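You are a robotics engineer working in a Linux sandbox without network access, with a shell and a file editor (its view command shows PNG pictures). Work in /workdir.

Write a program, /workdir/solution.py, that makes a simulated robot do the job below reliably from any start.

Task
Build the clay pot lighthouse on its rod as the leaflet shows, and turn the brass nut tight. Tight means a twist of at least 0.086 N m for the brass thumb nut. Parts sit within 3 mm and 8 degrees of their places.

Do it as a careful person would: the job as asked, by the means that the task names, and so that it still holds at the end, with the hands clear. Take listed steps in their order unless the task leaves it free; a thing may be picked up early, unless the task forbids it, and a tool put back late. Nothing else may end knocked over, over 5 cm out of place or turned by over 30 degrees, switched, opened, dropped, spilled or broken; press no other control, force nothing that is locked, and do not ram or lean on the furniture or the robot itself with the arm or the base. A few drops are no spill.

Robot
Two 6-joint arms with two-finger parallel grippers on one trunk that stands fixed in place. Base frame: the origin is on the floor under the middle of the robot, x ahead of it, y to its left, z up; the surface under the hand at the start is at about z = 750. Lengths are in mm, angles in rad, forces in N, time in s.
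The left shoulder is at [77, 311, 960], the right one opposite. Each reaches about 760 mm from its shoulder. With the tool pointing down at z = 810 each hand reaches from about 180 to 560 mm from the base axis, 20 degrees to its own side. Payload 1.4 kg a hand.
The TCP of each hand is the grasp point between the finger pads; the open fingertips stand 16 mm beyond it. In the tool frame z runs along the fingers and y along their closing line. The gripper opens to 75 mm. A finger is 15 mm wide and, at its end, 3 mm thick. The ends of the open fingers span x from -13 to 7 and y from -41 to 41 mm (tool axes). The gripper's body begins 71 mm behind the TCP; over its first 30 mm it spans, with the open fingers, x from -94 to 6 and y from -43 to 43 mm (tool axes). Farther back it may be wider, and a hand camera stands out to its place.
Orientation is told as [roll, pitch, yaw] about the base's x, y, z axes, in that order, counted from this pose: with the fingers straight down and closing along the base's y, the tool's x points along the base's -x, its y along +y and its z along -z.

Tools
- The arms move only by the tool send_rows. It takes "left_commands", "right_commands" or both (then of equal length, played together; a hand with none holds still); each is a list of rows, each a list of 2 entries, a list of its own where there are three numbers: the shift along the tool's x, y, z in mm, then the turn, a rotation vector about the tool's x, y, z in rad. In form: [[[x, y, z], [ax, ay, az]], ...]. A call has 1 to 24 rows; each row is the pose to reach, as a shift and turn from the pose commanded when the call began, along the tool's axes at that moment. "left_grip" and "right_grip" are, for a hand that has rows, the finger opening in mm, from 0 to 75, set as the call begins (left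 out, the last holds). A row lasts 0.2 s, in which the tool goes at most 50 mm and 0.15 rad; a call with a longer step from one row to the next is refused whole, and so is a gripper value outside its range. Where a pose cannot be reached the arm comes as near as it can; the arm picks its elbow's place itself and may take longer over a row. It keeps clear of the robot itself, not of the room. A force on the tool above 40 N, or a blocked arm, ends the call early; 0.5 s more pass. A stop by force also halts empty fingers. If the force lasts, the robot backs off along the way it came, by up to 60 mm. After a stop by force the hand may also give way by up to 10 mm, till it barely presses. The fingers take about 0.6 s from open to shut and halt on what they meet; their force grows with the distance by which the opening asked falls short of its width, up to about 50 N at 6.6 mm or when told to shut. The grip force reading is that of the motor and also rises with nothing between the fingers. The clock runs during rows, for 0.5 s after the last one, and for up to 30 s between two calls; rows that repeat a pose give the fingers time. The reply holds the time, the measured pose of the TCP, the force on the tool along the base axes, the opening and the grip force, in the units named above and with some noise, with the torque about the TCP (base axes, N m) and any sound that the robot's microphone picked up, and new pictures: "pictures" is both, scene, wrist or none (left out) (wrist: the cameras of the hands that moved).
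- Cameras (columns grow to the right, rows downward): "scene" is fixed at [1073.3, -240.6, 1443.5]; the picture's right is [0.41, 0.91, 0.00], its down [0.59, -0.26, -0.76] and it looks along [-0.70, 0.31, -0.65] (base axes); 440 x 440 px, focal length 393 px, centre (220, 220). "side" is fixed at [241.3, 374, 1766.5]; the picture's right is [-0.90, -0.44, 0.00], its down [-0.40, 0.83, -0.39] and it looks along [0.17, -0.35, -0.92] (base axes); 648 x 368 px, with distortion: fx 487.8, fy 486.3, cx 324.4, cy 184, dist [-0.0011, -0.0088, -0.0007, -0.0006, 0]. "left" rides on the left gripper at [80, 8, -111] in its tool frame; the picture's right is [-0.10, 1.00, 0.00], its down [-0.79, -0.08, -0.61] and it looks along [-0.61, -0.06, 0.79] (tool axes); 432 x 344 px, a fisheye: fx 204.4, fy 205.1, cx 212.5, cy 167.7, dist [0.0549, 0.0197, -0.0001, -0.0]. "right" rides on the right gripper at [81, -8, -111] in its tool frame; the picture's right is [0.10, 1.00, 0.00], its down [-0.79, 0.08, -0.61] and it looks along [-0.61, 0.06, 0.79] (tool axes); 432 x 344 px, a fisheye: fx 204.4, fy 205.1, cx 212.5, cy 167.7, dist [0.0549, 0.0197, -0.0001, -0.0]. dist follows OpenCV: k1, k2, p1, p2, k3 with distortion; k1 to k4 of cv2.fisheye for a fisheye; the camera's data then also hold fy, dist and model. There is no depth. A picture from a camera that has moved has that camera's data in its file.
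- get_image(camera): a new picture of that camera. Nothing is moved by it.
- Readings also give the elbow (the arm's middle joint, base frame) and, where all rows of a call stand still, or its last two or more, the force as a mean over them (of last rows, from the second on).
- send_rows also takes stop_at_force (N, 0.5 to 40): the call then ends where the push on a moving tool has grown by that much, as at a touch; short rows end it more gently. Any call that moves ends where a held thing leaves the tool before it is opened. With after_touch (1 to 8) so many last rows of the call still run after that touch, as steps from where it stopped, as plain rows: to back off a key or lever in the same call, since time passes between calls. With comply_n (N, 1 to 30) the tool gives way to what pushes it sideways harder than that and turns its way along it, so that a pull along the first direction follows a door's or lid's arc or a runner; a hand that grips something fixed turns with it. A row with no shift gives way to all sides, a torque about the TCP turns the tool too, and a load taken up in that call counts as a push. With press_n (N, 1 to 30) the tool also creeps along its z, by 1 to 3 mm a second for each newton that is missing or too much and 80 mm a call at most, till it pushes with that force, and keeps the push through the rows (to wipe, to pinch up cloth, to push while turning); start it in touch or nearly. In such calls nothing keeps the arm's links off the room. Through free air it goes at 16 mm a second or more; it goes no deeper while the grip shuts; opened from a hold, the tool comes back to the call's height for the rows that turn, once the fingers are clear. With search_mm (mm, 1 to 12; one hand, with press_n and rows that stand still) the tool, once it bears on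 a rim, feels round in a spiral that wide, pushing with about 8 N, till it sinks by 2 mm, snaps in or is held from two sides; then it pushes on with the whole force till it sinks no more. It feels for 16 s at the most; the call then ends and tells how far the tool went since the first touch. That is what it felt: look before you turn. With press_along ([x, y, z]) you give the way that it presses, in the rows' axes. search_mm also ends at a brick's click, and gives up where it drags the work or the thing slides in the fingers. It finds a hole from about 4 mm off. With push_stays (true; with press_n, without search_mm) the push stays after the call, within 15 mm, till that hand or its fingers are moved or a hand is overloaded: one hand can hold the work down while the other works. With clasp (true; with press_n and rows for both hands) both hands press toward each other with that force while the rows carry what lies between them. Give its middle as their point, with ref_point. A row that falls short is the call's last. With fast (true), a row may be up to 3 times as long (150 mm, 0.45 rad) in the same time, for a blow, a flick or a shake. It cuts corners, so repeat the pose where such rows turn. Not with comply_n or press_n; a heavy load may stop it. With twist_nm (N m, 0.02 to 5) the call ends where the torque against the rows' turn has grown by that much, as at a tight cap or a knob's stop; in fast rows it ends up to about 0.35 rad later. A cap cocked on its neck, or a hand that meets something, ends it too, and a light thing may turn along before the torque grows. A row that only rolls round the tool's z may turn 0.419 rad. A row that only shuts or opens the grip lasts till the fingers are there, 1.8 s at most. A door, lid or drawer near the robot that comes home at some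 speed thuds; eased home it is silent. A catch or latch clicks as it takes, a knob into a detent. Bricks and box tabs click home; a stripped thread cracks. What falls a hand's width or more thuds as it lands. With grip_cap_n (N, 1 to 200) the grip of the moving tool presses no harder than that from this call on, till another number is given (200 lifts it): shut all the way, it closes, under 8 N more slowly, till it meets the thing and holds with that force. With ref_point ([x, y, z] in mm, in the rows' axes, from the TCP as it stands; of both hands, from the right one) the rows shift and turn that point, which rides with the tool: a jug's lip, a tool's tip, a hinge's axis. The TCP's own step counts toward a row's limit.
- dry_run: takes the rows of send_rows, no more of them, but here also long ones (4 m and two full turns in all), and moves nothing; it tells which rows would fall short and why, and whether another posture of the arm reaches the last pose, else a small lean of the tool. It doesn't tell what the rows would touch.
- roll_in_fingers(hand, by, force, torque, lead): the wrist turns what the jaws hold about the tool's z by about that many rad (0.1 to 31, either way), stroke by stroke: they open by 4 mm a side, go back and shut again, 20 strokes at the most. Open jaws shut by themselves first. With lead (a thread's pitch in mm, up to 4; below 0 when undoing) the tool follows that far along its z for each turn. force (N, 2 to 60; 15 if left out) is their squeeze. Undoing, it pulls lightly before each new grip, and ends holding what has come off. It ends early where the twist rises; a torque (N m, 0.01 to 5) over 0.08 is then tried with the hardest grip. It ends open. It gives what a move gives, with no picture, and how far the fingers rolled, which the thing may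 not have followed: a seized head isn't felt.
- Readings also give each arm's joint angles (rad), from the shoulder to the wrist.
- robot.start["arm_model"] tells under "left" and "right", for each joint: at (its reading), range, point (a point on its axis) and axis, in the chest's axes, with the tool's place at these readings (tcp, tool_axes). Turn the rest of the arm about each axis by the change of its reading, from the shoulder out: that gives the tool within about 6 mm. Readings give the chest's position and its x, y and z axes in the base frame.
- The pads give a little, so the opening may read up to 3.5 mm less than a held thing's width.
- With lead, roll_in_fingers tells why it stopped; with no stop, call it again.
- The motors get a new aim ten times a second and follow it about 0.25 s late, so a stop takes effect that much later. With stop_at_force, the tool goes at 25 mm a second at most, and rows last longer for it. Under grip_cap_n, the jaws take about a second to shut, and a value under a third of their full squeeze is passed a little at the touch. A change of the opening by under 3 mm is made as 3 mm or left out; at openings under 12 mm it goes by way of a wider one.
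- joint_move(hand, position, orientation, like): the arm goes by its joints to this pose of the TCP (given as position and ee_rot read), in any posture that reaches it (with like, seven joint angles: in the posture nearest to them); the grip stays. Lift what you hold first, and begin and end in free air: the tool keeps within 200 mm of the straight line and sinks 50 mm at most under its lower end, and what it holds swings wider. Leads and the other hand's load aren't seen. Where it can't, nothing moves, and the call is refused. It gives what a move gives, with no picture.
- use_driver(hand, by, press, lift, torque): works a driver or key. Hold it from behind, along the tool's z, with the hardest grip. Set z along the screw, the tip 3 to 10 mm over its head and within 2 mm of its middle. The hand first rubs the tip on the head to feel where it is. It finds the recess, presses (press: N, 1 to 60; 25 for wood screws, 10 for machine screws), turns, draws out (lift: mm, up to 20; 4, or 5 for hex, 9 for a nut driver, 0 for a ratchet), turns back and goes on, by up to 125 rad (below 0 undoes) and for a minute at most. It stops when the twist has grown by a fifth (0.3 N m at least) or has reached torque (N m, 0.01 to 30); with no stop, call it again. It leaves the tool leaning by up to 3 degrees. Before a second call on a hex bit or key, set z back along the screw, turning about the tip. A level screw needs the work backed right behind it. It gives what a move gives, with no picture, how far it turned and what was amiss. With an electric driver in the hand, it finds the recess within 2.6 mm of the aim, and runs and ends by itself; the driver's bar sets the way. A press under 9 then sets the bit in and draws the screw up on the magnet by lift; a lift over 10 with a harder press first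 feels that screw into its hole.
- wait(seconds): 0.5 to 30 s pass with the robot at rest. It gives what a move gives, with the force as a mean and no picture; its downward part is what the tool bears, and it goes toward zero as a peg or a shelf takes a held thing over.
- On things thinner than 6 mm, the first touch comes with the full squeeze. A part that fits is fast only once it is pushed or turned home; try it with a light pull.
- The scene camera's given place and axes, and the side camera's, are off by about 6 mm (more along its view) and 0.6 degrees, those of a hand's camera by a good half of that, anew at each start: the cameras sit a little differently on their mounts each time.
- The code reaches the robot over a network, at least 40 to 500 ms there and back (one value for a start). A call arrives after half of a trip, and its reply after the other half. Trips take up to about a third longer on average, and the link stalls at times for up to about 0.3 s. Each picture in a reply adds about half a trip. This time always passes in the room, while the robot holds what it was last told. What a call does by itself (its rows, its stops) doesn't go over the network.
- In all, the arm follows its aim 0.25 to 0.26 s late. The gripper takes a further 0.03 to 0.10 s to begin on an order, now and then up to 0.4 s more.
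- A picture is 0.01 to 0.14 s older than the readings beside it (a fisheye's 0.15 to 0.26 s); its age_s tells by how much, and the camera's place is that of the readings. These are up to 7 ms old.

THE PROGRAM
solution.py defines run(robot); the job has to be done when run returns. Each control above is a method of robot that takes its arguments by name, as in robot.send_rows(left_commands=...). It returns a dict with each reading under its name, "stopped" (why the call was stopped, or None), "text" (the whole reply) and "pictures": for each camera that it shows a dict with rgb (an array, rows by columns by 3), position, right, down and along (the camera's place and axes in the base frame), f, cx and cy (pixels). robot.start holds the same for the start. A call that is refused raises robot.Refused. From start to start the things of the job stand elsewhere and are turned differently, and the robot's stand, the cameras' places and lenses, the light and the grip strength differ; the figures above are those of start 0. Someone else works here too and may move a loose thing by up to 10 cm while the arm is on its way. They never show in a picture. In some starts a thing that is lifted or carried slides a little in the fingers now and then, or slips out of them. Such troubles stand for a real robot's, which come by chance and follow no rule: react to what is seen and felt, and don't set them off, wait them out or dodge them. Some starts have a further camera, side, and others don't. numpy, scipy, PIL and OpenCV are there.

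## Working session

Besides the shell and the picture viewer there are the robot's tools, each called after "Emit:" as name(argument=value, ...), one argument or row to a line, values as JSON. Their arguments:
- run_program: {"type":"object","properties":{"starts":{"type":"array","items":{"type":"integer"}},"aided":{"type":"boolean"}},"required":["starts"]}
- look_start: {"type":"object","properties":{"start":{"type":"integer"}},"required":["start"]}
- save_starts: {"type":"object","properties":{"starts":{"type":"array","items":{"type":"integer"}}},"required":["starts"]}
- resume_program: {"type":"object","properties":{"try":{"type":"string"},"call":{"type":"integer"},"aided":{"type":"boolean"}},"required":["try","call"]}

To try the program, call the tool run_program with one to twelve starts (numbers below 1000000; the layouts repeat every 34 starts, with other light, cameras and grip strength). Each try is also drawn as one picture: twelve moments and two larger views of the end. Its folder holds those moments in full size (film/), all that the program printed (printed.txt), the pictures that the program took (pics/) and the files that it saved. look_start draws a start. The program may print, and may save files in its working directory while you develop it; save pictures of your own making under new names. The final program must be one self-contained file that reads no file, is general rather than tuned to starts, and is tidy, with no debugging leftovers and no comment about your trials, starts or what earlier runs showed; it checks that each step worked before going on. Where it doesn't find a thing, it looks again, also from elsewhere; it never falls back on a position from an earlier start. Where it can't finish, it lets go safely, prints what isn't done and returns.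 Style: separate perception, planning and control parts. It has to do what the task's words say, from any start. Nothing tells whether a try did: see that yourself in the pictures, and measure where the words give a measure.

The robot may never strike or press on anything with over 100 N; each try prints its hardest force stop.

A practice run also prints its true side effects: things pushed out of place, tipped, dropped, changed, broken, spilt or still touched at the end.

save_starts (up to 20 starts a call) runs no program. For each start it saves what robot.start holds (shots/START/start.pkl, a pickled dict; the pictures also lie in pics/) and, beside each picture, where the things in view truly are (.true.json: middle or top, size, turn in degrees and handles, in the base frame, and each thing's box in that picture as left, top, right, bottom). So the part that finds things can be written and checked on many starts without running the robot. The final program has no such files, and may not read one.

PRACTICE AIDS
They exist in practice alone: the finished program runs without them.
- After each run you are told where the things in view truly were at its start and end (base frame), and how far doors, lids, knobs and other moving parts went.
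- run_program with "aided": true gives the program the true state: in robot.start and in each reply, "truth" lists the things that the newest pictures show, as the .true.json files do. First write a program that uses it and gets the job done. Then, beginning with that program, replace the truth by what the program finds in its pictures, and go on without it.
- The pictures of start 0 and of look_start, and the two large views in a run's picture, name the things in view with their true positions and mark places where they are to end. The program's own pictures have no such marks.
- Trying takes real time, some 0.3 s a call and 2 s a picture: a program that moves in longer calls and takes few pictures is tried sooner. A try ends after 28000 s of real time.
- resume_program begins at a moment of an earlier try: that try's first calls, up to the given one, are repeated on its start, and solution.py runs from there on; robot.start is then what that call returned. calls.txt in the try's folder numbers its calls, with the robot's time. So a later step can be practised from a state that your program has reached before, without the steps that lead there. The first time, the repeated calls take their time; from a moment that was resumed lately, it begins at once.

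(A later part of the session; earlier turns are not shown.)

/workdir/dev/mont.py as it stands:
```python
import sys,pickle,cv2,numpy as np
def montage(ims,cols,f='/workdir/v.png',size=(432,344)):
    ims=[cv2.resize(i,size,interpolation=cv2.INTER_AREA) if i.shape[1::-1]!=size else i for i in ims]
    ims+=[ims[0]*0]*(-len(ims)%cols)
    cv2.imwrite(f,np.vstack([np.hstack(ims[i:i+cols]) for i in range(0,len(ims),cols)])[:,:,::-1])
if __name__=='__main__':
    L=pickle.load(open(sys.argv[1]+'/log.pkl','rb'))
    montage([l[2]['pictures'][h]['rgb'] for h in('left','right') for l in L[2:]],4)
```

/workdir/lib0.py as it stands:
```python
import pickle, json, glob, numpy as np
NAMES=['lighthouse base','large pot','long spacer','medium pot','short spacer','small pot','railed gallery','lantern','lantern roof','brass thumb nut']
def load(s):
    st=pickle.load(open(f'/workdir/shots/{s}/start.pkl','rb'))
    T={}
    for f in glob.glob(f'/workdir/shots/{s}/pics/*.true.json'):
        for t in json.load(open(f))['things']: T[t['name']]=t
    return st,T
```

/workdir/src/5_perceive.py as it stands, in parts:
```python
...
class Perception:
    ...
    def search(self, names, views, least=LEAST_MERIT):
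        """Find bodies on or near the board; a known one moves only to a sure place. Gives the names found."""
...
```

```bash
cd /workdir; cat src/3_world.py src/4_view.py
```

```text
# =============================================================================
# Perception
# =============================================================================

def spread(shifts, turns):
    """Standard deviations of a pose, from mm and degrees."""
    return np.r_[np.broadcast_to(shifts, 3), np.broadcast_to(turns, 3) * DEG]


ARM_MEAN = np.r_[np.zeros(12), np.array([0, 0.05, 0.1, 0.65, 1.7, 0]) * DEG]
ARM_SPREAD = np.r_[spread(9, 1.1), np.array([0.6, 0.6, 0.7, 3, 3, 3, 0, 0.04, 0.07, 0.35, 0.8, 0]) * DEG]
WOBBLE_SPREAD, WOBBLE_RANGE = spread(0.8, 0.2), 150.0
MOUNT_SPREAD, FIXED_CAMERA_SPREAD = spread(2.6, 0.3), spread(7, 0.6)
RESTING_SPREAD = spread((1, 1, 0.3), (0.1, 0.1, 0))


class World:
    """The poses of all things and the errors of the robot, as one Kalman filter.

    An arm's error is a nudge of its shoulder, an offset and a sag for each joint,
    and a wobble of the tool that is drawn anew as the arm travels. Cameras and
    bodies are nudges of an anchor pose, which is fixed in the room or to a parent.
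    """

    def __init__(self, start):
        self.slots, self.state, self.cov = {}, np.zeros(0), np.zeros((0, 0))
        self.anchor, self.parent, self.shape = {}, {}, {}
        self.reading = {hand: read_pose(start, hand) for hand in HANDS}
        self.opening = dict.fromkeys(HANDS, FULL_OPENING)
        for hand in HANDS:
            self._restart(hand + " arm", ARM_SPREAD, ARM_MEAN)
            self._restart(hand + " wobble", WOBBLE_SPREAD)
            self.put(hand + " fingers", self.pose(hand), np.zeros(6), hand, OPEN_FINGERS)
        for camera, picture in start["pictures"].items():
            if camera in HANDS:
                mount = inverse(self.reading[camera]) @ picture_pose(picture)
                self.put(camera + " camera", self.pose(camera) @ mount, MOUNT_SPREAD, camera)
            else:
                self.put(camera + " camera", picture_pose(picture), FIXED_CAMERA_SPREAD)

    def _restart(self, name, deviations, mean=0.0):
        if name not in self.slots:
            self.slots[name] = slice(len(self.state), len(self.state) + len(deviations))
            self.state, self.cov = (np.pad(a, (0, len(deviations))) for a in (self.state, self.cov))
        slot = self.slots[name]
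        self.state[slot] = mean
        self.cov[slot, :] = self.cov[:, slot] = 0
        self.cov[slot, slot] = np.diag(np.square(deviations))

    def put(self, name, pose, deviations, parent=None, shape=None):
        """Start a thing afresh at this pose; the deviations lie along its parent's axes."""
        self.anchor[name] = pose if parent is None else inverse(self.pose(parent)) @ pose
        self.parent[name] = parent
        self._restart(name, deviations)
        if shape is not None:
            self.shape[name] = shape

    def forget(self, name):
        self.shape.pop(name, None)

    def parts_on(self, parent):
        """The parts that are known to be in a hand, on the base or, with None, loose."""
        return [part for part in PARTS if part.name in self.shape and self.parent[part.name] == parent]

    def due(self):
        """The next part to go on the rod, if any."""
        return next((part for part in PARTS if part not in self.parts_on(BASE)), None)

    def middle(self, part):
        return place(self.pose(part.name), part.shape.middle)[0]

    def loosen(self, name, deviations):
        slot = self.slots[name]
        self.cov[slot, slot] += np.diag(np.square(deviations))

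    def set_reading(self, hand, reading):
        kept = np.exp(-max(travel(difference(reading, self.reading[hand])) - 0.6, 0) / WOBBLE_RANGE)
        slot = self.slots[hand + " wobble"]
        self.state[slot] *= kept
        self.cov[slot, :] *= kept
        self.cov[:, slot] *= kept
        self.loosen(hand + " wobble", np.sqrt(1 - kept ** 2) * WOBBLE_SPREAD)
        self.reading[hand] = reading

    def joints(self, hand):
        return joints_for(SHOULDER[hand], self.reading[hand])

    def _arm_errors(self, hand, joints):
        errors = self.state[self.slots[hand + " arm"]]
        torques = gravity_torques(link_frames(SHOULDER[hand], joints))
        return nudged(SHOULDER[hand], errors[:6]), errors[6:12] + errors[12:] * torques, torques

    def links(self, hand, joints):
        """Where the links truly are when the joints read so."""
        shoulder, offsets, _ = self._arm_errors(hand, joints)
        return link_frames(shoulder, joints + offsets)

    def solve(self, hand, tool):
        """The joint readings at which the tool truly has these poses."""
        shoulder = self._arm_errors(hand, np.zeros(6))[0]
        true = joints_for(shoulder, tool)
        joints = true - self._arm_errors(hand, true)[1]
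        return true - self._arm_errors(hand, joints)[1]

    def pose(self, name):
        if name in HANDS:
            return nudged(self.links(name, self.joints(name))[-1], self.state[self.slots[name + " wobble"]])
        pose = nudged(self.anchor[name], self.state[self.slots[name]])
        return pose if self.parent[name] is None else self.pose(self.parent[name]) @ pose

    def locate(self, name):
        """A thing's pose, and the nudge that a change of the state gives it."""
        gain = np.zeros((6, len(self.state)))
        if name in HANDS:
            joints = self.joints(name)
            shoulder, offsets, torques = self._arm_errors(name, joints)
            frames = link_frames(shoulder, joints + offsets)
            by_joint = jacobian(frames)
            gain[:, self.slots[name + " arm"]] = np.c_[carried(shoulder, frames[-1]), by_joint, by_joint * torques]
            gain[:, self.slots[name + " wobble"]] = np.eye(6)
            return nudged(frames[-1], self.state[self.slots[name + " wobble"]]), gain
        parent, parent_gain = (np.eye(4), gain) if self.parent[name] is None else self.locate(self.parent[name])
        pose = parent @ nudged(self.anchor[name], self.state[self.slots[name]])
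        gain = carried(parent, pose) @ parent_gain
        gain[:, self.slots[name]] = np.kron(np.eye(2), parent[:3, :3])
        return pose, gain

    def between(self, name, reference):
        """Both poses, and the nudge of the first against the second for a change of the state."""
        (pose, gain), (base, base_gain) = self.locate(name), self.locate(reference)
        return pose, base, gain - carried(base, pose) @ base_gain

    def doubt(self, name, reference):
        """The covariance of one thing's pose against another's."""
        gain = self.between(name, reference)[2]
        return gain @ self.cov @ gain.T

    def update(self, name, camera, first_guess, measure, windows):
        """Fit a body to a picture; measure(body, camera, window) gives information and pull."""
        prior = self.state.copy()
        pose, eye, gain = self.between(name, camera)
        # No picture tells a pose better than this, least of all its distance.
        floor = np.diag(np.square(np.repeat([0.2, 0.25 / self.shape[name].extent], 3)))
        if isinstance(self.shape[name], Solid):
            sight = 0.012 * (pose - eye)[:3, 3]
            floor[:3, :3] += np.outer(sight, sight)
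        cross = self.cov @ gain.T
        self.state = prior + cross @ np.linalg.solve(gain @ cross + 1e-6 * floor, first_guess)
        for window in windows:
            pose, eye, gain = self.between(name, camera)
            information, pull, fit = measure(pose, eye, window)
            cross = self.cov @ gain.T
            blend = np.linalg.inv(np.eye(6) + information @ (gain @ cross + floor))
            self.state = prior + cross @ blend @ (pull + information @ gain @ (self.state - prior))
        cov = self.cov - cross @ blend @ information @ cross.T
        fitted, self.state = self.state, prior
        moved = gain @ (fitted - prior)
        surprise = moved @ np.linalg.solve(gain @ cross + floor, moved)
        return fit * (surprise < 45), fitted, (cov + cov.T) / 2


# Mean and spread of log(red / green), log(blue / green) and log(green), less those of the board.
PALETTE = {
    "white": ((0.22, 0.14, -0.1), (0.05, 0.07, 0.42)),
    "black": ((0.17, 0.19, -1.0), (0.065, 0.09, 0.35)),
    "tan": ((0.34, -0.1, -0.27), (0.06, 0.085, 0.38)),
    "brown": ((0.45, -0.1, -0.88), (0.085, 0.1, 0.33)),
    "red": ((1.13, 0.08, -1.08), (0.21, 0.12, 0.4)),
    "yellow": ((0.34, -0.88, -0.03), (0.06, 0.33, 0.42)),
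    "brass": ((0.42, -0.67, -0.4), (0.1, 0.27, 0.42)),
    "olive": ((0.24, -0.9, -0.8), (0.075, 0.3, 0.3)),      # brass that mirrors the board
    "blue": ((-0.12, 0.5, -0.38), (0.075, 0.11, 0.37)),
}
BOARD_COLOUR = np.float32((92.5, 101, 65))      # in a picture without a colour cast
BOARD_GRID = np.array(list(itertools.product(range(-155, 160, 10), range(-335, 340, 10), [0])), float)
WORK_AREA = np.array(list(itertools.product(range(170, 800, 10), range(-550, 550, 10), [BOARD_TOP])))


class View:
    """One picture with its camera model, and what can be measured in it."""

    def __init__(self, camera, picture, world, board_colours):
        self.camera, self.picture = camera + " camera", picture
        self.hand = camera if camera in HANDS else None
        if self.hand:
            world.set_reading(camera, picture_pose(picture) @ inverse(world.anchor[self.camera]))
        self.readings, self.openings = dict(world.reading), dict(world.opening)
        self.pose = world.pose(self.camera)
        self.image = cv2.GaussianBlur(picture["rgb"].astype(np.float32), (0, 0), 0.6)
        self.mask_robot(world)
        balanced = self._without_cast(world, board_colours)
        red, green, blue = np.moveaxis(np.log((balanced + 8) / (BOARD_COLOUR + 8)), 2, 0)
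        red, blue = red - green, blue - green
        self.tones = np.dstack([red, blue, green])
        self.greenness = balanced @ np.float32([-0.7, 1, -0.3])
        self.on_board = (0.7 * red + 0.3 * blue < 0.076) & (blue < 0.3) & (red < 0.11)
        across, down = (cv2.Sobel(self.image, -1, *order) / 8 for order in ((1, 0), (0, 1)))
        tensor = np.dstack([(across * across).sum(2), (across * down).sum(2), (down * down).sum(2)])
        self.tensor = cv2.GaussianBlur(tensor, (0, 0), 0.8)
        self.likeness_maps = {}

    def _without_cast(self, world, board_colours):
        """The image with the board brought to its usual colour; the greenest of what may be board tells its own."""
        points, greenest = (place(world.pose("board"), BOARD_GRID), 0.7) if "board" in world.shape else (WORK_AREA, 0.12)
        points = points[self.shows(points)]
        if len(points) > 150:
            colours = self.sample(self.image, self.project(points))
            greenness = np.log(colours + 8) @ (-0.7, 1, -0.3)
            board_colours[self.camera] = np.median(colours[greenness >= np.quantile(greenness, 1 - greenest)], 0)
        return self.image * (BOARD_COLOUR / (board_colours.get(self.camera, BOARD_COLOUR) + 0.1))

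    def project(self, points, eye=None):
        eye = self.pose if eye is None else eye
        seen = (points - eye[:3, 3]) @ eye[:3, :3]
        off_axis, k = np.hypot(seen[..., 0], seen[..., 1]) + 1e-9, self.picture.get("dist")
        if self.picture.get("model") == "fisheye":
            angle = np.arctan2(off_axis, seen[..., 2])
            flat = seen[..., :2] * (angle * np.polyval([*k[::-1], 1], angle ** 2) / off_axis)[..., None]
        else:
            flat = seen[..., :2] / np.maximum(seen[..., 2:], 1)
            if k is not None:
                square = np.minimum(np.sum(flat ** 2, -1, keepdims=True), 1.5)
                skewed = 2 * flat * (flat @ [k[3], k[2]])[..., None] + square * [k[3], k[2]]
                flat = flat * np.polyval([k[4], k[1], k[0], 1], square) + skewed
        focal = self.picture["f"], self.picture.get("fy", self.picture["f"])
        return flat * focal + (self.picture["cx"], self.picture["cy"])

    @staticmethod
    def sample(image, pixels, way=cv2.INTER_LINEAR):
        grid = pixels.reshape(len(pixels), -1, 2).astype(np.float32)
        return cv2.remap(image, grid, None, way).reshape(pixels.shape[:-1] + image.shape[2:])

    def mask_robot(self, world):
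        """Note for each pixel how far it sees before the robot is in the way."""
        rows, columns = self.image.shape[:2]
        self.free = np.zeros((rows, columns), np.float32)
        self.free[4:-4, 4:-4] = np.inf
        for hand in HANDS:
            frames = world.links(hand, joints_for(SHOULDER[hand], self.readings[hand]))
            hulls = [place(frames[-1], corners) for corners in on_fingers(FINGER_CORNERS, self.openings[hand])]
            if hand == self.hand:
                own = world.pose(hand) @ inverse(frames[-1])
                for hull in hulls + [place(frames[-1], PALM_CORNERS)]:
                    self._cover(self.project(place(own, hull)), 0)
                continue
            for hull in hulls:
                self._cover(self.project(hull), length(hull.mean(0) - self.pose[:3, 3]) - 25)
            ring = turn(Z, np.arange(10) * np.pi / 5)[:, :3, 0]
            for centre, radius in zip(*arm_balls(frames)):
                way = centre - self.pose[:3, 3]
                if way @ self.pose[:3, 2] > 0.2 * length(way):
                    self._cover(self.project(place(pose_along(way, centre), radius * ring)), length(way))
        for piece in PLATFORM_PIECES:
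            if np.all((piece - self.pose[:3, 3]) @ self.pose[:3, 2] > 0):
                self._cover(self.project(piece), length(piece - self.pose[:3, 3]).max())
        if self.hand:
            v, u = np.mgrid[:rows, :columns]
            self.free[np.hypot(u - columns / 2, v - rows / 2) > 0.54 * columns] = 0

    def _cover(self, pixels, distance):
        patch = np.zeros(self.free.shape, np.uint8)
        hull = cv2.convexHull(np.clip(pixels, -2000, 2000).round().astype(np.int32))
        cv2.polylines(cv2.fillConvexPoly(patch, hull, 1), [hull], True, 1, 2)
        self.free[(patch > 0) & (self.free > distance)] = distance

    def shows(self, points, blockers=(), eye=None):
        """Which points are in the picture and hidden neither by the robot nor by the blockers."""
        centre = (self.pose if eye is None else eye)[:3, 3]
        if not len(points):
            return np.zeros(0, bool)
        seen = self.sample(self.free, self.project(points, eye), cv2.INTER_NEAREST) > length(points - centre)
        for shape, pose in blockers:
            way, middle = unit(points - centre), place(pose, shape.middle)[0] - centre
            near = seen & (length(np.cross(way, middle)) < shape.extent)
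            if near.any():
                back = inverse(pose)
                seen[near] = ~shape.hides(place(back, points[near]), place(back, centre)[0])
        return seen

    def pixel_size(self, shape, pose):
        return length(place(pose, shape.middle)[0] - self.pose[:3, 3]) / self.picture["f"]

    def outline(self, shape, pose, blockers=(), eye=None):
        """The visible edge points of a body and their tangents, in its own frame."""
        centre = (self.pose if eye is None else eye)[:3, 3]
        points, tangents = shape.outline(place(inverse(pose), centre)[0], 2.5 * self.pixel_size(shape, pose))
        seen = self.shows(place(pose, points), blockers, eye)
        return points[seen], tangents[seen]

    def skin(self, shape, pose, blockers=()):
        """The visible points on a body's faces, and the share of the faces that they stand for."""
        points = place(pose, shape.skin(place(inverse(pose), self.pose[:3, 3])[0]))
        seen = self.shows(points, blockers)
        return points[seen], seen.mean() if len(seen) else 0.0

    def linearise(self, points, pose, eye=None):
        """The pixels of points, and their change with a nudge of the body that bears them."""
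        pixels = self.project(points[:, None] + np.vstack([np.zeros(3), 0.1 * np.eye(3)]), eye)
        by_shift = np.swapaxes(pixels[:, 1:] - pixels[:, :1], 1, 2) / 0.1
        return pixels[:, 0], np.concatenate([by_shift, np.cross((points - pose[:3, 3])[:, None], by_shift)], 2)

    def edge_lines(self, outline, pose, eye=None):
        """Pixels, their change with a nudge, and outward normals of an outline."""
        pixels, change = self.linearise(place(pose, outline[0]), pose, eye)
        along = unit(np.einsum("nij,nj->ni", change[..., :3], outline[1] @ pose[:3, :3].T))
        normals = np.c_[-along[:, 1], along[:, 0]]
        return pixels, change, normals

    def seek_edges(self, pixels, normals, window, board):
        """How far along each normal the nearest good edge lies, and how sure it is."""
        steps = np.arange(-window - 1, window + 1.01, 0.5)
        line = pixels[:, None] + normals[:, None] * steps[:, None]
        beside = normals[:, None, ::-1] * (1, -1)
        image = self.greenness[..., None] if board else self.image
        profile = sum(self.sample(image, line + k * beside, cv2.INTER_CUBIC) for k in (-1, 0, 0, 1)) / 4
        if board:
            profile = cv2.GaussianBlur(profile, (0, 1), max(window / 5, 0.1))
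            slope = 2 * max(window / 8, 1) * (profile[:, :-2] - profile[:, 2:])
        else:
            slope = length(profile[:, 2:] - profile[:, :-2])
        before, here, after = slope[:, :-2], slope[:, 1:-1], slope[:, 2:]
        merit = np.minimum(here, 25) * np.exp(-(steps[2:-2] / window) ** 2) * ((here >= before) & (here > after))
        best = np.arange(len(pixels)), merit.argmax(1)
        bend = np.minimum(before[best] - 2 * here[best] + after[best], -1e-6)
        offset = steps[2:-2][best[1]] + np.clip(0.25 * (before[best] - after[best]) / bend, -0.5, 0.5)
        return offset, np.clip((here[best] - 2.5) / 8, 0, 1) * (merit[best] > 0)

    def measure(self, shape, outline, pose, eye, window, play=0.15):
        """What the edges tell about a nudge of the body: information, pull and the share that fits."""
        pixels, change, normals = self.edge_lines(outline, pose, eye)
        centre = self.project(place(pose, shape.middle), eye)
        normals *= np.where(np.sum(normals * (pixels - centre), 1) < 0, -1, 1)[:, None]
        offset, sure = self.seek_edges(pixels, normals, window, shape is BOARD)
        # The last three unknowns are a shift and a swelling of the outline that no pose explains.
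        rows = np.c_[np.einsum("ni,nij->nj", normals, change), normals, np.ones(len(pixels))]
        slack = np.diag(np.r_[np.zeros(6), 1 / np.square([play, play, 0.25])])
        noise = max(0.5, window / 4)
        weights = sure / (1 + (offset / (0.4 * window)) ** 2) ** 2 / noise ** 2
        full, pull = rows.T @ (rows * weights[:, None]) + slack, rows.T @ (weights * offset)
        fold = full[:6, 6:] @ np.linalg.inv(full[6:, 6:])
        tolerance = np.clip(0.9 / self.pixel_size(shape, pose), 0.9, 1.8)
        fit = np.mean(np.minimum(2 * sure, 1) * np.exp(-(offset / tolerance) ** 2))
        return full[:6, :6] - fold @ full[6:, :6], pull[:6] - fold @ pull[6:], fit

    def likeness(self, colours):
        """For each pixel, how well it matches one of these colours."""
        if colours not in self.likeness_maps:
            misfit = np.min([np.square((self.tones - np.float32(mean)) / np.float32(deviation)).sum(2)
                             for mean, deviation in map(PALETTE.get, colours)], 0)
            self.likeness_maps[colours] = 1 / (1 + np.square(misfit / 7))
        return self.likeness_maps[colours]

    def rate(self, shape, colours, pose, nudges, blockers):
        """Edge support, own colour and colour round about for nudges of a body, its visible share and edge count."""
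        outline, (skin, share) = self.outline(shape, pose, blockers), self.skin(shape, pose, blockers)
        ratings, count = np.zeros((3, len(nudges))), len(outline[0])
        if count < 8:
            return ratings, 0.0, count
        pixels, change, normals = self.edge_lines(outline, pose)
        moved = pixels[:, None] + np.swapaxes(change @ nudges.T, 1, 2)
        ratings[0] = self.edge_support(moved, normals)
        if len(skin) < 3:
            return ratings, 0.0, count
        skin_pixels, skin_change = self.linearise(skin, pose)
        rim = cv2.convexHull(pixels.astype(np.float32), returnPoints=False)[:, 0]
        outward = unit(pixels[rim] - self.project(place(pose, shape.middle)))
        inside = skin_pixels[:, None] + np.swapaxes(skin_change @ nudges.T, 1, 2)
        ratings[1:] = [self.sample(self.likeness(colours), where).mean(0)
                       for where in (inside, moved[rim] + 3 * outward[:, None])]
        return ratings, share, count

    def edge_support(self, pixels, normals):
        """The mean strength of edges that run as expected, for each placing (second axis) of an outline."""
        uu, uv, vv = np.moveaxis(self.sample(self.tensor, pixels), -1, 0)
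        a, b = normals[:, :1], normals[:, 1:]
        return np.mean(np.maximum(2 * (uu * a * a + 2 * uv * a * b + vv * b * b) - uu - vv, 0) / (uu + vv + 12), 0)
```

```bash
cd /workdir; cat dev/lib.py; grep -h "lowered" runs/03[1-5]_*/trace.txt | python3 -c "
import sys,re,numpy as np
n=0
for l in sys.stdin:
    v=np.array(re.search(r'\[(.*?)\]',l).group(1).split(),float); s=float(re.search(r'short (\S+)',l).group(1)); n+=1
    if np.hypot(*v[:2])>4 or abs(v[2]+s)>6: print(l.strip())
print(n)"; grep -h " past " runs/03[1-5]_*/trace.txt | grep -v seen | awk '{print ($3>3)?"ok":"fail"}' | sort | uniq -c; for d in runs/03[1-5]_*; do echo -n "$d:$(grep ' past ' $d/trace.txt | grep -v seen | awk '$3<=3' | wc -l) "; done
```

```text
import sys,glob,pickle,time,os; os.environ['OMP_NUM_THREADS']='1'; os.environ['OPENBLAS_NUM_THREADS']='1'
sys.path.insert(0,'/workdir'); sys.path.insert(0,'/workdir/dev')
src=''.join(open(f).read() for f in sorted(glob.glob('/workdir/src/*.py'))); open('/tmp/sol_%d.py'%os.getpid(),'w').write(src)
exec(compile(src,'/tmp/sol_%d.py'%os.getpid(),'exec'))
from lib0 import load
from mont import montage
np.set_printoptions(precision=2,suppress=True,linewidth=200)
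def draw(per,v,names=None,z=1):
    im=cv2.resize(v.picture['rgb'],None,fx=z,fy=z,interpolation=cv2.INTER_CUBIC); w=per.world
    for n,sh in w.shape.items():
        if 'fingers' in n or names and n not in names: continue
        p=w.pose(n); o=v.outline(sh,p,per.blockers(n))
        if len(o[0]):
            for u in v.project(place(p,o[0])):
                u=((u+.5)*z).astype(int); im[u[1],u[0]]=(255,0,255)
    return im
def survey_log(d):
    L=pickle.load(open(d+'/log.pkl','rb')); st=L[0][2]; per=Perception(st); w=per.world; T={}
    for l in L:
        for t in l[2].get('truth',[]): T[t['name']]=t
    V=[per.view(c,p) for c,p in st['pictures'].items()]; V.sort(key=lambda v:v.hand is not None)
    per.find_board([v for v in V if not v.hand])
    ff=[per.fit_fingers(h,[l[2]['pictures'][h] for l in L if h in l[2].get('pictures',{})]) for h in HANDS]
    for l in L[1:]:
        if 'left_position' in l[2]:
            for h in HANDS: w.set_reading(h,read_pose(l[2],h))
        V+=[per.view(c,p) for c,p in l[2].get('pictures',{}).items()]
    return per,V,T,ff
def truth_pose(t,sh): return shift(*t['centre'][:2],t['foot_top_z'][0])
def report(w,T,names=None):
    t=T['green project board']; b=w.pose('board'); Bt=shift(*t['centre'][:2],759)@turn(Z,(t['yaw']+90)*DEG); out=[]
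    if 'lighthouse base' in T and BASE in w.shape: pass
    for n in names or COLOURS:
        t=T.get('lighthouse base' if n==BASE else n)
        if n not in w.shape: out.append(n+' MISSING'); continue
        if not t: continue
        p=Bt@inverse(b)@w.pose(n); e=place(p,w.shape[n].middle)[0]-t['centre']; tl=np.degrees(np.arccos(np.clip(p[2,2],-1,1)))
        if length(e)>3 or abs(tl-t['tilt'])>3 or t['tilt']: out.append(f"{n} e{e.round()} tilt {tl:.0f}/{t['tilt']}")
    return out
def load_log(d):
    L=pickle.load(open(d+'/log.pkl','rb'))
    for _,_,r in L:
        for p in r.get('pictures',{}).values():
            if p['rgb'].ndim<3: p['rgb']=cv2.imdecode(p['rgb'],cv2.IMREAD_COLOR)
    return L
def snaps(d,keep=lambda call,seen,s:True):
    """yield (call, seen, perception, view) as the run had them"""
    L=load_log(d); per=Perception(L[0][2]); w=per.world; last={}
    for call,seen,s in pickle.load(open(d+'/snaps.pkl','rb')):
        if call: last[call]=(seen,s)
    for call,(seen,s) in sorted(last.items()):
        if not keep(call,seen,s): continue
        w.slots,w.state,w.anchor,w.parent,w.reading,w.opening=[s[k] for k in('slots','state','anchor','parent','reading','opening')]
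        w.cov=np.zeros((len(w.state),)*2); per.board_colours={k:v for k,v in s['tones'].items() if 'camera' in k}
        w.shape={n:(STAND if n==BASE else BOARD if n=='board' else SHAPES.get(n,OPEN_FINGERS)) for n in s['names']}
        (cam,pic),=L[call][2]['pictures'].items()
        yield call,seen,per,per.view(cam,pic)
def crops(per,views,name,c=None,R=None,n=8,px=160):
    w=per.world; c=place(w.pose(name),SHAPES[name].middle)[0] if c is None else np.array(c,float); ims=[]; R=R or 2.2*SHAPES[name].extent
    for v in sorted(views,key=lambda v:v.pixel_size(SHAPES[name],shift(*c))):
        per.revisit(v)
        if not v.shows(c[None])[0]: continue
        u=v.project(c[None])[0]; k=px/2/(R/v.pixel_size(SHAPES[name],shift(*c)))
        im=cv2.warpAffine(v.picture['rgb'],np.float32([[k,0,px/2-k*u[0]],[0,k,px/2-k*u[1]]]),(px,px),flags=cv2.INTER_CUBIC)
        if name in w.shape:
            p=w.pose(name); sh=w.shape[name]; pts=sh.outline(place(inverse(p),v.pose[:3,3])[0],R/25)[0]
            for q in ((v.project(place(p,pts))-u)*k+px/2).astype(int):
                if 0<=min(q) and max(q)<px: im[q[1],q[0]]=(255,0,255)
        ims.append(im)
    return np.hstack((ims+[np.zeros((px,px,3),np.uint8)]*n)[:n])
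158/204 lowered [-0.1  1.3 -9.6] short 1.5 [0.3, 1.5, 2.7]
227/328 lowered [ -1.3   0.1 -30.6] short 23.5 [1.3, 1.6, -0.8]
84/126 lowered [-22.5 -24.5 -47.9] short 1.5 [-1.9, -2.0, 7.2]
147
     33 fail
    152 ok
runs/031_start1:0 runs/031_start14:0 runs/031_start17:0 runs/031_start24:0 runs/032_start1:0 runs/032_start13:0 runs/032_start24:0 runs/032_start3:0 runs/033_start70:7 runs/033_start74:0 runs/033_start76:0 runs/033_start80:1 runs/033_start83:0 runs/033_start86:1 runs/033_start87:3 runs/033_start89:0 runs/034_start10:0 runs/034_start25:0 runs/035_start106:0 runs/035_start107:0 runs/035_start110:1 runs/035_start111:1 runs/035_start113:1 runs/035_start114:17 runs/035_start116:0 runs/035_start117:1 grep: runs/034_start10/trace.txt: No such file or directory
grep: runs/034_start25/trace.txt: No such file or directory
```

```bash
cd /workdir; cat src/6_plan.py
```

```text
# =============================================================================
# Planning
# =============================================================================

HOVER = 55.0           # the hand looks at a part from this far before it takes it
LIFT = 45.0
TRAVEL_MARGIN = 24.0
ARMS_APART = 45.0      # the robot stops an arm that comes nearer to the other
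BODY_APART = 4.0       # or whose hand, as the motors read it, comes nearer to its own body
FLIP = turn(X, np.pi)
NUT_HOLD = shift(-3.5, 0, 14) @ attitude(0, 42 * DEG)


class Space:
    """All that one arm has to keep clear of, with its fingers at one opening."""

    def __init__(self, world, hand, opening, ignore=(), other_joints=None, floor=None, fingers=True, tight=False):
        self.world, self.hand, self.floor = world, hand, floor
        balls = np.vstack(on_fingers(FINGER_BALLS, opening)) if fingers else np.zeros((0, 4))
        self.tips = np.flatnonzero(balls[:, 2] >= 0)
        board = world.pose("board")
        self.to_board = inverse(board)
        self.things = [(box, inverse(board @ shift(x=20 * tight) @ pose)) for box, pose in SURROUNDINGS]
        self.things += [(PLATFORM, np.eye(4))] + [(ARM_FOOT, inverse(ARM_FEET[side])) for side in HANDS]
        self.rims = np.vstack(on_fingers(FINGER_RIM, opening))
        for name in world.shape.keys() & SHAPES.keys() - set(ignore):
            shape, pose = SHAPES[name], world.pose(name)
            if world.parent[name] == hand:
                balls = np.vstack([balls, np.r_[place(inverse(world.pose(hand)) @ pose, shape.middle)[0], shape.extent]])
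            else:
                self.things += [(shape, inverse(pose))] + [(ROD, inverse(pose))] * (name == BASE)
        self.balls, self.other = balls, None
        if other_joints is not None:
            frames = world.links(OTHER[hand], np.reshape(other_joints, (-1, 6)))
            centres, radii = arm_balls(frames)
            paw = place(frames[-1], np.array([(-8, 0, -5), (-20, 30, -38), (-20, -30, -38)], float))
            self.other = (np.concatenate([centres, paw], 1).reshape(-1, 3),
                          np.tile(np.r_[radii, 42, 32, 32], len(paw)) + ARMS_APART)

    def gaps(self, joints):
        """The distance to each obstacle (last axis); the fingertips may come 9 mm nearer to the ground."""
        frames = self.world.links(self.hand, joints)
        centres, radii = arm_balls(frames)
        points = np.concatenate([place(frames[-1], self.balls[:, :3]), centres[..., 4:, :]], -2)
        radii = np.r_[self.balls[:, 3], radii[4:]]
        ground = np.minimum(points[..., 2] - (self.floor or TABLE_TOP), BOARD_SLAB.distance(place(self.to_board, points)))
        ground[..., self.tips] += 9
        gaps = [ground] + [shape.distance(place(to_thing, points)) for shape, to_thing in self.things]
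        if self.other is not None:
            centres, others = self.other
            squares = np.sum(points ** 2, -1)[..., None] + np.sum(centres ** 2, 1) - 2 * points @ centres.T
            gaps.append(np.min(np.sqrt(np.abs(squares)) - others, -1))
        return np.stack([np.min(gap - radii, -1) for gap in gaps] + [self._gap_to_body(joints)], -1)

    def _gap_to_body(self, joints):
        """How much nearer to its own body the robot would let the hand come."""
        tool = link_frames(SHOULDER[self.hand], joints)[-1]
        camera = (tool @ CAMERA_CENTRE)[..., :3]
        to_camera = np.minimum(PLATFORM.distance(camera), ARM_FOOT.distance(camera - ARM_FEET[self.hand][:3, 3]))
        return np.minimum(PLATFORM.distance(place(tool, self.rims)).min(-1), to_camera - CAMERA_RADIUS) - BODY_APART

    def clearance(self, joints):
        return self.gaps(joints).min(-1)

    def cost(self, tools, wanted=14.0, least=3.0):
        """For sequences of tool poses (last axis but two): inf if unfit, else a cost for tight spots."""
        joints = self.world.solve(self.hand, tools)
        room = joint_room(joints).min(-1)
        cost = np.where(room > 0.04, np.square(np.maximum(0.3 - room, 0) / 0.12), np.inf)
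        fit = np.isfinite(cost)
        if fit.any():
            gap = self.clearance(joints[fit]).min(-1)
            cost[fit] += np.where(gap > least, np.square(np.maximum(wanted - gap, 0) / 4), np.inf)
        return cost

    def route(self, start, goal):
        """Joint waypoints from start to goal: the shortest clear way over a set of spare poses."""
        ends = self.world.links(self.hand, np.array([start, goal]))[-1]
        at_ends = self.gaps(np.array([start, goal])) - 1

        def is_clear(joints):
            """Near an end, the way may pass about as close to a thing as that end does."""
            from_ends = length(self.world.links(self.hand, joints)[-1][..., None, :3, 3] - ends[:, :3, 3])
            needed = np.minimum(np.min(at_ends + 0.2 * from_ends[..., None] - 2 * (from_ends[..., None] > 1), -2), TRAVEL_MARGIN)
            return np.all(self.gaps(joints) >= needed, -1)

        spare = [shift(z=up) @ end @ shift(z=-back) for end in ends for up in (0, 50, 120, 200) for back in (0, 50, 110)]
        spare += [shift(x, y * SIDE[self.hand], z) @ attitude(heading * SIDE[self.hand] * DEG, 42 * DEG)
                  for x, y, z, heading in itertools.product((340, 430, 510), (-40, 90, 220, 350, 480), (900, 1000, 1080), (-40, 10))]
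        spare = self.world.solve(self.hand, np.array(spare))
        spare = spare[joint_room(spare) > 0.06]
        nodes = np.vstack([start, goal, spare[is_clear(spare)]])
        spans = length((nodes[:, None] - nodes) * (450, 400, 330, 200, 170, 110))
        graph, checked = spans + 40, set()
        for _ in range(400):
            before = dijkstra(graph, indices=0, return_predecessors=True)[1]
            if before[1] < 0:
                break
            way = [1]
            while way[0] != 0:
                way.insert(0, before[way[0]])
            for a, b in set(zip(way, way[1:])) - checked:
                if not is_clear(np.linspace(nodes[a], nodes[b], int(spans[a, b] / 12) + 3)).all():
                    graph[a, b] = graph[b, a] = 0
                    break
                checked.add((a, b))
            else:
                return nodes[way]
        return None


@dataclass
class Grasp:
    part: Part
    hand: str
    pose: np.ndarray       # the part's; one with like ends may be taken as standing on its other end
    hold: np.ndarray       # the tool's pose in the part's frame
    width: float           # of the part between the fingers
    opening: float         # of the fingers on their way down
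    cost: float
    set_down: np.ndarray = None    # where the part is to be left, if it is not built in at once

    @property
    def tool(self):
        return self.pose @ self.hold

    def on(self, pose):
        """The same grasp on the part at a newly seen pose."""
        if self.part.reversible and pose[:3, 2] @ self.pose[:3, 2] < 0:
            pose = pose @ turned_over(self.part)
        return replace(self, pose=spun_like(pose, self.pose))


def turned_over(part):
    return shift(z=part.shape.height) @ FLIP


def open_width(width, tight=False):
    return min(width + (17 if tight else 28), FULL_OPENING)


def is_endwise(hold):
    """Whether the fingers close along the part's axis."""
    return abs(hold[2, 1]) > 0.7


def squared_up(part, held):
    """The pose in the hand into which the closing fingers bring a part."""
    axis = held[:3, 2] * ((0, 1, 0) if is_endwise(inverse(held)) else (1, 0, 1))
    return pose_along(axis, place(held, part.shape.middle)[0] * (1, 0, 1)) @ shift(*-part.shape.middle)


def hover_over(tool):
    """The pose from which the hand comes down on a grasp."""
    pose = tool.copy()
    pose[..., :3, 3] += HOVER * unit((0, 0, 1.6) - tool[..., :3, 2])
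    return pose


def backed_off(tool, distance=60.0):
    """The pose to which the open hand draws back from the rod."""
    pose = tool.copy()
    pose[..., :3, 3] += (0, 0, 14) - distance * unit(tool[..., :3, 2] * (1, 1, 0))
    return pose


def rod_heights(part):
    """Heights of the part's foot over the board: clear over the rod, just before it enters, and home."""
    return ROD_TOP + 20 + part.shape.extent - part.shape.height / 2, ROD_TOP + 5 - part.bore, part.seat


class Planner:
    """Chooses grasps, ways and places to look from."""

    HEADINGS = np.arange(-180, 180, 7.5) * DEG

    def __init__(self, world):
        self.world = world
        self.failed = []      # grasps that have not worked; others are tried first

    def on_rod(self, height, spin, hold):
        """The tool's pose when the part that it holds is on the rod's axis."""
        return shift(*self.world.pose(BASE)[:2, 3], BOARD_TOP + height) @ turn(Z, spin) @ hold

    def hold_of(self, hand, part):
        """The tool's pose in the held part's frame, turned so that the hand heads along its x."""
        hold = inverse(self.world.pose(part.name)) @ self.world.pose(hand)
        return turn(Z, np.pi / 2 - np.arctan2(hold[1, 1], hold[0, 1])) @ hold

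    def lowest_on_rod(self, hand, part, spin):
        """The least height of a held part's foot at which the hand clears the rod, and the tool's pose there."""
        heights = part.seat + np.arange(1.5, 30, 2)
        tools = np.array([self.on_rod(height, spin, self.hold_of(hand, part)) for height in heights])
        space = Space(self.world, hand, part.width, ignore=[part.name], fingers=False)
        clear = np.isfinite(space.cost(tools[:, None], least=0.5))
        # The fingers stay over wider parts below, in which they might catch as they open.
        for below in self.world.parts_on(BASE):
            if below.shape.profile[-1, 0] > part.width / 2:
                clear &= place(tools, FINGER_CORNERS)[..., 2].min(-1) > BOARD_TOP + below.seat + below.shape.height + 7
        lowest = clear.argmax() if clear.any() else -1
        return heights[lowest], tools[lowest]

    def mount_poses(self, part, spin, hold, short=0.0):
        """The tool's poses over the rod, on its way down to so far short of the seat, and drawn back."""
        top, entry, seat = rod_heights(part)
        end = max(min(seat + short, entry - 17), seat)
        poses = [self.on_rod(height, spin, hold) for height in (top, entry, (entry + end) / 2, end)]
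        return np.stack(poses + [backed_off(poses[-1])], -3)

    def mount_spin(self, hand, part, hold):
        """The best turn about the rod for a held part, how far short of its seat it is let go, and the cost."""
        space = Space(self.world, hand, part.width, ignore=[part.name], fingers=False)
        for short in (0, 8, 16, 26):
            poses = self.mount_poses(part, self.HEADINGS, hold, short)
            cost = space.cost(poses, wanted=8, least=1.5) + short / 4
            if np.isfinite(cost.min()):
                break
        # The other hand's camera judges best what this one's cannot if the two look across each other.
        ahead = unit(poses[:, 0, :2, 2])
        from_other = unit(self.world.pose(BASE)[:2, 3] - SHOULDER[OTHER[hand]][:2, 3])
        cost += 3 * np.square(np.maximum(ahead @ from_other, 0))
        if part is NUT:
            for ahead in (3, 6, 9):
                cost += 3 * np.isinf(np.roll(cost, ahead))
        return self.HEADINGS[cost.argmin()], short, cost.min()

    @staticmethod
    def _holds(part):
        """Widths at which a part can be held, each with holds and their costs; the spin about its axis is left open."""
        backs = (0, 4, 8, 11)

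        def across(leans, grip):
            for lean, back in itertools.product(leans, backs):
                cosine, sine = np.cos(lean * DEG), np.sin(lean * DEG)
                height = grip + max(16 - back, 0) * max(cosine, 0) + 6.5 * abs(sine)
                cost = min(((lean - part.lean) / 9) ** 2, 4 + abs(lean - part.lean) / 15) + ((back - part.back) / 6) ** 2
                yield shift(z=height) @ attitude(0, lean * DEG) @ shift(z=-back), cost

        yield part.width, list(across(np.r_[-20:28:8, 28:76:4, 80:112:8], part.grip))
        yield 2 * part.shape.radius - 1, list(across(np.r_[112:176:8], part.reversible * (part.shape.height / 2 - 6)))
        if part.reversible:
            endwise = shift(*part.shape.middle) @ turn(X, np.pi / 2)
            yield part.shape.height, [(endwise @ shift(z=-back), 8 + (back / 6) ** 2) for back in backs]

    def _grasp_costs(self, hand, tools, space, tight):
        stages = np.stack([tools, hover_over(tools), shift(z=LIFT) @ tools], 1)
        wrist = np.nan_to_num(self.world.solve(hand, tools)[:, 4:])
        cost = space.cost(stages, least=4 if tight else 8) + 8 * tight
        eyes = (stages[:, 1] @ self.world.anchor[hand + " camera"])[:, :3, 3]
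        cost += 15 * (PLATFORM.distance(np.linspace(eyes, tools[:, :3, 3], 10)).min(0) < 8)      # it blocks the view
        for failed in self.failed:
            apart = length((tools - failed.tool)[:, :3].swapaxes(1, 2)) @ (0, 60, 120, 1)
            cost += 15 * np.exp(-np.square(apart / 50)) * (failed.hand == hand)
        return cost + np.square(tools[:, 2, 1] / 0.25) + 0.5 * np.sum(wrist ** 2, 1)

    def grasps(self, part, pose, tight=False):
        """For each hand and way to hold the part, the best grasp of it at this pose; cheapest first."""
        poses, found = [pose, pose @ turned_over(part)][:1 + part.reversible], []
        for (width, ways), hand, taken in itertools.product(self._holds(part), HANDS, poses):
            holds, own_cost = map(np.array, zip(*ways))
            spun, opening = turn(Z, self.HEADINGS) @ holds[:, None], open_width(width, tight)
            tools = taken @ spun
            from_above = (tools[..., 2, 2] < -0.3) & (np.abs(tools[..., 2, 1]) < 0.5)
            if from_above.any():
                space = Space(self.world, hand, opening, ignore=[part.name], tight=tight)
                cost = np.full(from_above.shape, np.inf)
                cost[from_above] = self._grasp_costs(hand, tools[from_above], space, tight)
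                found += [Grasp(part, hand, taken, spun[k, row.argmin()], width, opening, row.min() + own_cost[k])
                          for k, row in enumerate(cost) if np.isfinite(row.min())]
        if not tight and min((grasp.cost for grasp in found), default=np.inf) > 8:
            found += self.grasps(part, pose, tight=True)
        return sorted(found, key=lambda grasp: grasp.cost)

    def direct(self, part, pose):
        """The best grasp with which the part can go straight onto the rod."""
        best = None
        for grasp in self.grasps(part, pose):
            if best and grasp.cost > best.cost:
                break
            grasp.cost += np.inf if is_endwise(grasp.hold) else self.mount_spin(grasp.hand, part, grasp.hold)[2]
            if grasp.cost < (best.cost if best else np.inf):
                best = grasp
        return best

    def free_spots(self, part):
        """Clear places on the board, those that are handy for both arms first."""
        world = self.world
        local = [(x, y, 0) for x in np.arange(-120, 121, 30) for y in np.arange(-300, 301, 30)]
        spots = place(world.pose("board"), np.array(local, float))
        gaps = np.full(len(spots), 110.0)
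        for name in world.shape.keys() & SHAPES.keys() - {part.name}:
            if world.parent[name] is None:
                gaps = np.minimum(gaps, SHAPES[name].distance(place(inverse(world.pose(name)), spots)))
        reach = np.max([length(spots[:, :2] - SHOULDER[hand][:2, 3]) for hand in HANDS], 0)
        order = np.argsort(np.maximum(reach, 480) + 3 * np.maximum(370 - spots[:, 0], 0) - 1.5 * gaps)
        return [spots[k] for k in order if gaps[k] > part.shape.extent + 30]

    def set_downs(self, grasp, spot):
        """Poses in which a held part can be left at a spot, each with its cost; upright ones first."""
        shape = grasp.part.shape
        space = Space(self.world, grasp.hand, grasp.opening, ignore=[grasp.part.name])
        for lean in [lean for lean in shape.resting_leans() if lean < 2.1]:
            for heading in (np.arange(-180, 180, 30) * DEG if lean > 0 else [0]):
                poses = (shift(*spot[:2], BOARD_TOP + shape.depth(lean)) @ turn(Z, heading) @ turn(Y, lean)
                         @ turn(Z, self.HEADINGS) @ shift(*-shape.middle))
                tools = poses @ grasp.hold
                cost = space.cost(np.stack([tools, hover_over(tools), shift(z=LIFT) @ tools], 1), least=7)
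                cost += np.square(tools[:, 2, 1] / 0.25)
                if np.isfinite(cost.min()):
                    yield poses[cost.argmin()], cost.min()

    def landing(self, part, pose, hand):
        """The poses of the tool and of its part that leave the part as planned, however it sits in the fingers."""
        held = self.world.pose(part.name)
        pose = spun_like(pose, held)
        return pose @ inverse(held) @ self.world.pose(hand), pose

    def put_aside(self, grasp):
        """The grasp with a free place at which to leave its part; None if there is none."""
        for spot in self.free_spots(grasp.part)[::2]:
            for pose, _ in self.set_downs(grasp, spot):
                return replace(grasp, set_down=pose)
        return None

    def fetch(self, part):
        """A grasp that builds the part in, or else one that moves it to where that can be done."""
        pose = self.world.pose(part.name)
        best = self.direct(part, pose)
        if best and best.cost < 14:
            return best
        grasps = self.grasps(part, pose)
        grasps = [grasp for grasp in grasps if not best or grasp.cost + 10 < best.cost]
        firsts = [grasp for hand in HANDS for grasp in [grasp for grasp in grasps if grasp.hand == hand][:2]]
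        for spot, first in itertools.product(self.free_spots(part)[:24:3], firsts):
            for put, cost in sorted(self.set_downs(first, spot), key=lambda entry: entry[1])[:4]:
                second = self.direct(part, put)
                if second and first.cost + cost + second.cost + 6 < (best.cost if best else np.inf):
                    best = replace(first, cost=first.cost + cost + second.cost + 6, set_down=put)
                    if cost + second.cost < 8:
                        return best
        return best or next(filter(None, map(self.put_aside, firsts)), None)

    def make_way(self, part):
        """A grasp that takes a close neighbour of the part away."""
        world = self.world
        gaps = {other: length(world.middle(other) - world.middle(part)) - other.shape.extent - part.shape.extent
                for other in world.parts_on(None) if other is not part}
        for other in sorted(gaps, key=gaps.get):
            if gaps[other] < 90:
                for grasp in filter(None, map(self.put_aside, self.grasps(other, world.pose(other.name))[:3])):
                    return grasp
        return None

    def survey_targets(self, reach):
        """Places all over the board, for each hand the nearest ones from one side to the other."""
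        local = [(x * reach, y * reach, 0) for y in (-250, 0, 250) for x in (-95, 105)]
        places, targets = place(self.world.pose("board"), np.array(local, float)), {}
        for hand in HANDS:
            nearest = places[np.argsort(length(places - SHOULDER[hand][:3, 3]))[:5]]
            bearings = np.arctan2(nearest[:, 1] - SHOULDER[hand][1, 3], nearest[:, 0])
            targets[hand] = nearest[np.argsort(SIDE[hand] * bearings)]
        return targets

    def viewpoints(self, hand, target, aside, distances, heights):
        """Tool poses whose camera sees the target about so far aside of the way that the fingers point."""
        heading, distance, height = np.array(list(itertools.product(self.HEADINGS[::2], distances, heights))).T
        sight = np.arctan2(distance, height)
        lean = np.clip(sight - aside, 16 * DEG, 56 * DEG)
        tools = attitude(heading, lean)
        eyes = target + np.c_[-distance * np.cos(heading), -distance * np.sin(heading), height]
        tools[:, :3, 3] = eyes - tools[:, :3, :3] @ self.world.anchor[hand + " camera"][:3, 3]
        return tools, np.hypot(distance, height) + 400 * np.abs(sight - aside - lean)

    def look_at(self, hand, target, floor, roll=0.0):
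        """Poses from which to look down at a place, the nearest first."""
        tools, distance = self.viewpoints(hand, target, 14 * DEG, np.arange(60, 620, 40), np.arange(140, 440, 35))
        tools = tools @ turn(Z, roll)
        space = Space(self.world, hand, FULL_OPENING, floor=floor)
        cost = space.cost(tools[:, None], wanted=40, least=30) + distance / 25
        return tools[np.argsort(cost)[:np.isfinite(cost).sum()]]

    def observe_from(self, hand, busy):
        """Poses from which to watch the rod's tip while the other hand works at the busy poses."""
        world, tip = self.world, place(self.world.pose(BASE), np.array([0, 0, ROD_TOP]))[0]
        tools, distance = self.viewpoints(hand, tip, 32 * DEG, np.arange(230, 560, 40), (40, 90, 140))
        space = Space(world, hand, FULL_OPENING, other_joints=world.solve(OTHER[hand], busy))
        across = np.abs(unit(tools[:, :2, 2]) @ unit(busy[0, :2, 1]))
        cost = space.cost(tools[:, None], wanted=32, least=16) + distance / np.maximum(across, 0.2) ** 2 / 60
        return tools[np.argsort(cost)[:np.isfinite(cost).sum()]]

    def rest_poses(self, hand, busy=None):
        """Poses on the arm's own side, out of the other hand's way."""
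        tools = np.array([shift(x, y * SIDE[hand], 1060) @ attitude(heading * SIDE[hand] * DEG, 30 * DEG)
                          for x, y, heading in ((360, 380, -10), (330, 470, 10), (250, 560, 40))])
        others = None if busy is None else self.world.solve(OTHER[hand], busy)
        cost = Space(self.world, hand, FULL_OPENING, other_joints=others).cost(tools[:, None], wanted=40)
        return tools[np.argsort(cost, kind="stable")[:np.isfinite(cost).sum()]]

    def _nut_sweep(self, hand):
        """The widest span of turns about the rod, from its left end to its right, that the hand can make."""
        space = Space(self.world, hand, NUT.width, ignore=[NUT.name], fingers=False)
        tools = np.stack([self.on_rod(height, self.HEADINGS, NUT_HOLD) for height in (NUT.seat - 4, ROD_TOP + 16)], 1)
        joints = self.world.solve(hand, tools)
        fit = (space.cost(tools, least=12) < 3) & np.all(np.abs(np.nan_to_num(joints[..., 4])) < 1.15, 1)
        runs = [list(group) for good, group in itertools.groupby(range(len(fit)), lambda k: fit[k]) if good]
        if not runs:
            return 0.0, 0.0
        widest = self.HEADINGS[max(runs, key=len)]
        middle, half = widest.mean(), min(np.ptp(widest) / 2, 65 * DEG)
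        return middle + half, middle - half

    def nut_station(self):
        """The hand that turns the nut best, and the ends of its stroke."""
        base = self.world.pose(BASE)[:2, 3]
        stations = [(hand, *self._nut_sweep(hand)) for hand in HANDS]
        return max(stations, key=lambda station: station[1] - station[2] - 1e-3 * length(base - SHOULDER[station[0]][:2, 3]))
```

```bash
cd /workdir; for d in runs/033_start70 runs/033_start87 runs/035_start110 runs/035_start111 runs/035_start113 runs/035_start117; do echo == $d; awk '/ grasp .* lean/{g=$0} / align/{a=$0} / past /&&!/seen/{ if($3<=3){print substr(g,1,60); print "   " a; print "   " $0}}' $d/trace.txt | cut -c1-150; done
```

```text
== runs/033_start70
29/37 grasp large pot left lean 60 cost 1.0 open 75 relay Fa
   75/97 align [ 0.5 -0.6  0.3] sd [0.92 0.49 0.47] [[True, False], [True, True]] tilt [-19.3  13.2]
   82/105 past -11.7 [-1.9, 1.0, 4.9]
29/37 grasp large pot left lean 60 cost 1.0 open 75 relay Fa
   112/126 align [-0.9  1.2 -2.3] sd [0.61 0.51 0.41] [[True, False], [True, False]] tilt [-14.9  11.9]
   119/133 past -11.5 [-0.5, 1.5, 3.6]
477/558 grasp lantern left lean 40 cost 0.0 open 52 relay Fa
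   497/581 align [ 0.3 -0.3  1.5] sd [0.75 0.56 0.42] [[True, False], [True, True]] tilt [-0.   0.9]
   498/583 past -2.3 [-0.2, 0.0, 4.3]
477/558 grasp lantern left lean 40 cost 0.0 open 52 relay Fa
   512/593 align [ 0.5 -1.3  3.1] sd [0.73 0.55 0.4 ] [[True, False], [True, True]] tilt [ 1.6 -3.6]
   517/599 past -1.6 [-1.3, 0.8, 1.9]
477/558 grasp lantern left lean 40 cost 0.0 open 52 relay Fa
   523/603 align [ 0.2 -1.1  0.8] sd [0.86 0.61 0.41] [[True, False], [True, True]] tilt [-0.2  0. ]
   530/610 past -2.0 [0.6, 1.0, 4.4]
477/558 grasp lantern left lean 40 cost 0.0 open 52 relay Fa
   544/620 align [ 0.1 -0.5  1.2] sd [0.73 0.57 0.38] [[True, False], [True, True]] tilt [ 0.7 -0.2]
   546/623 past -0.2 [-0.4, 0.3, 3.2]
477/558 grasp lantern left lean 40 cost 0.0 open 52 relay Fa
   551/626 align [-0.5 -1.2  1.5] sd [0.84 0.62 0.4 ] [[True, False], [True, True]] tilt [-0.7  2.5]
   557/632 past -1.8 [-0.7, -0.5, 3.5]
== runs/033_start87
149/228 grasp short spacer right lean 112 cost 37.0 open 35 
   177/282 align [ 1.1  0.9 -0.1] sd [0.35 0.49 0.51] [[True, True], [True, True]] tilt [-0.4 -0.3]
   181/287 past -0.9 [-0.8, -0.2, 0.0]
149/228 grasp short spacer right lean 112 cost 37.0 open 35 
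   193/296 align [ 1.4  0.5 -0.8] sd [0.36 0.5  0.49] [[True, True], [True, True]] tilt [1.  0.6]
   198/302 past -0.5 [-2.6, -0.7, 0.9]
149/228 grasp short spacer right lean 112 cost 37.0 open 35 
   208/309 align [ 0.7  0.8 -0.1] sd [0.38 0.51 0.49] [[True, True], [True, True]] tilt [-0.1 -0.2]
   210/312 past -0.4 [-1.6, 0.8, 1.1]
== runs/035_start110
134/168 grasp short spacer left lean 44 cost 0.1 open 46 rel
   154/194 align [-0.7 -1.1  1.8] sd [0.42 0.53 0.49] [[True, True], [True, True]] tilt [ 0.1 -0.5]
   158/199 past 1.1 [-0.2, 0.4, 1.2]
== runs/035_start111
124/164 grasp short spacer right lean 44 cost 0.0 open 46 re
   146/188 align [ 0.6 -0.8 -1.2] sd [0.4  0.52 0.38] [[True, True], [True, True]] tilt [ 0.2 -0. ]
   153/196 past 0.4 [0.5, -0.6, 1.8]
== runs/035_start113
126/161 grasp short spacer right lean 44 cost 0.1 open 46 re
   145/187 align [ 0.9 -0.5  0.6] sd [0.51 0.54 0.45] [[True, False], [True, True]] tilt [0.6 1. ]
   149/192 past 1.0 [-1.9, -1.3, 0.1]
== runs/035_start117
62/100 grasp long spacer right lean 60 cost 0.5 open 46 rela
   83/130 align [-0.2  1.   2. ] sd [0.71 0.63 0.44] [[True, False], [True, True]] tilt [-1.3 -2.1]
   90/139 past -1.5 [-2.0, -0.7, 2.4]
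```

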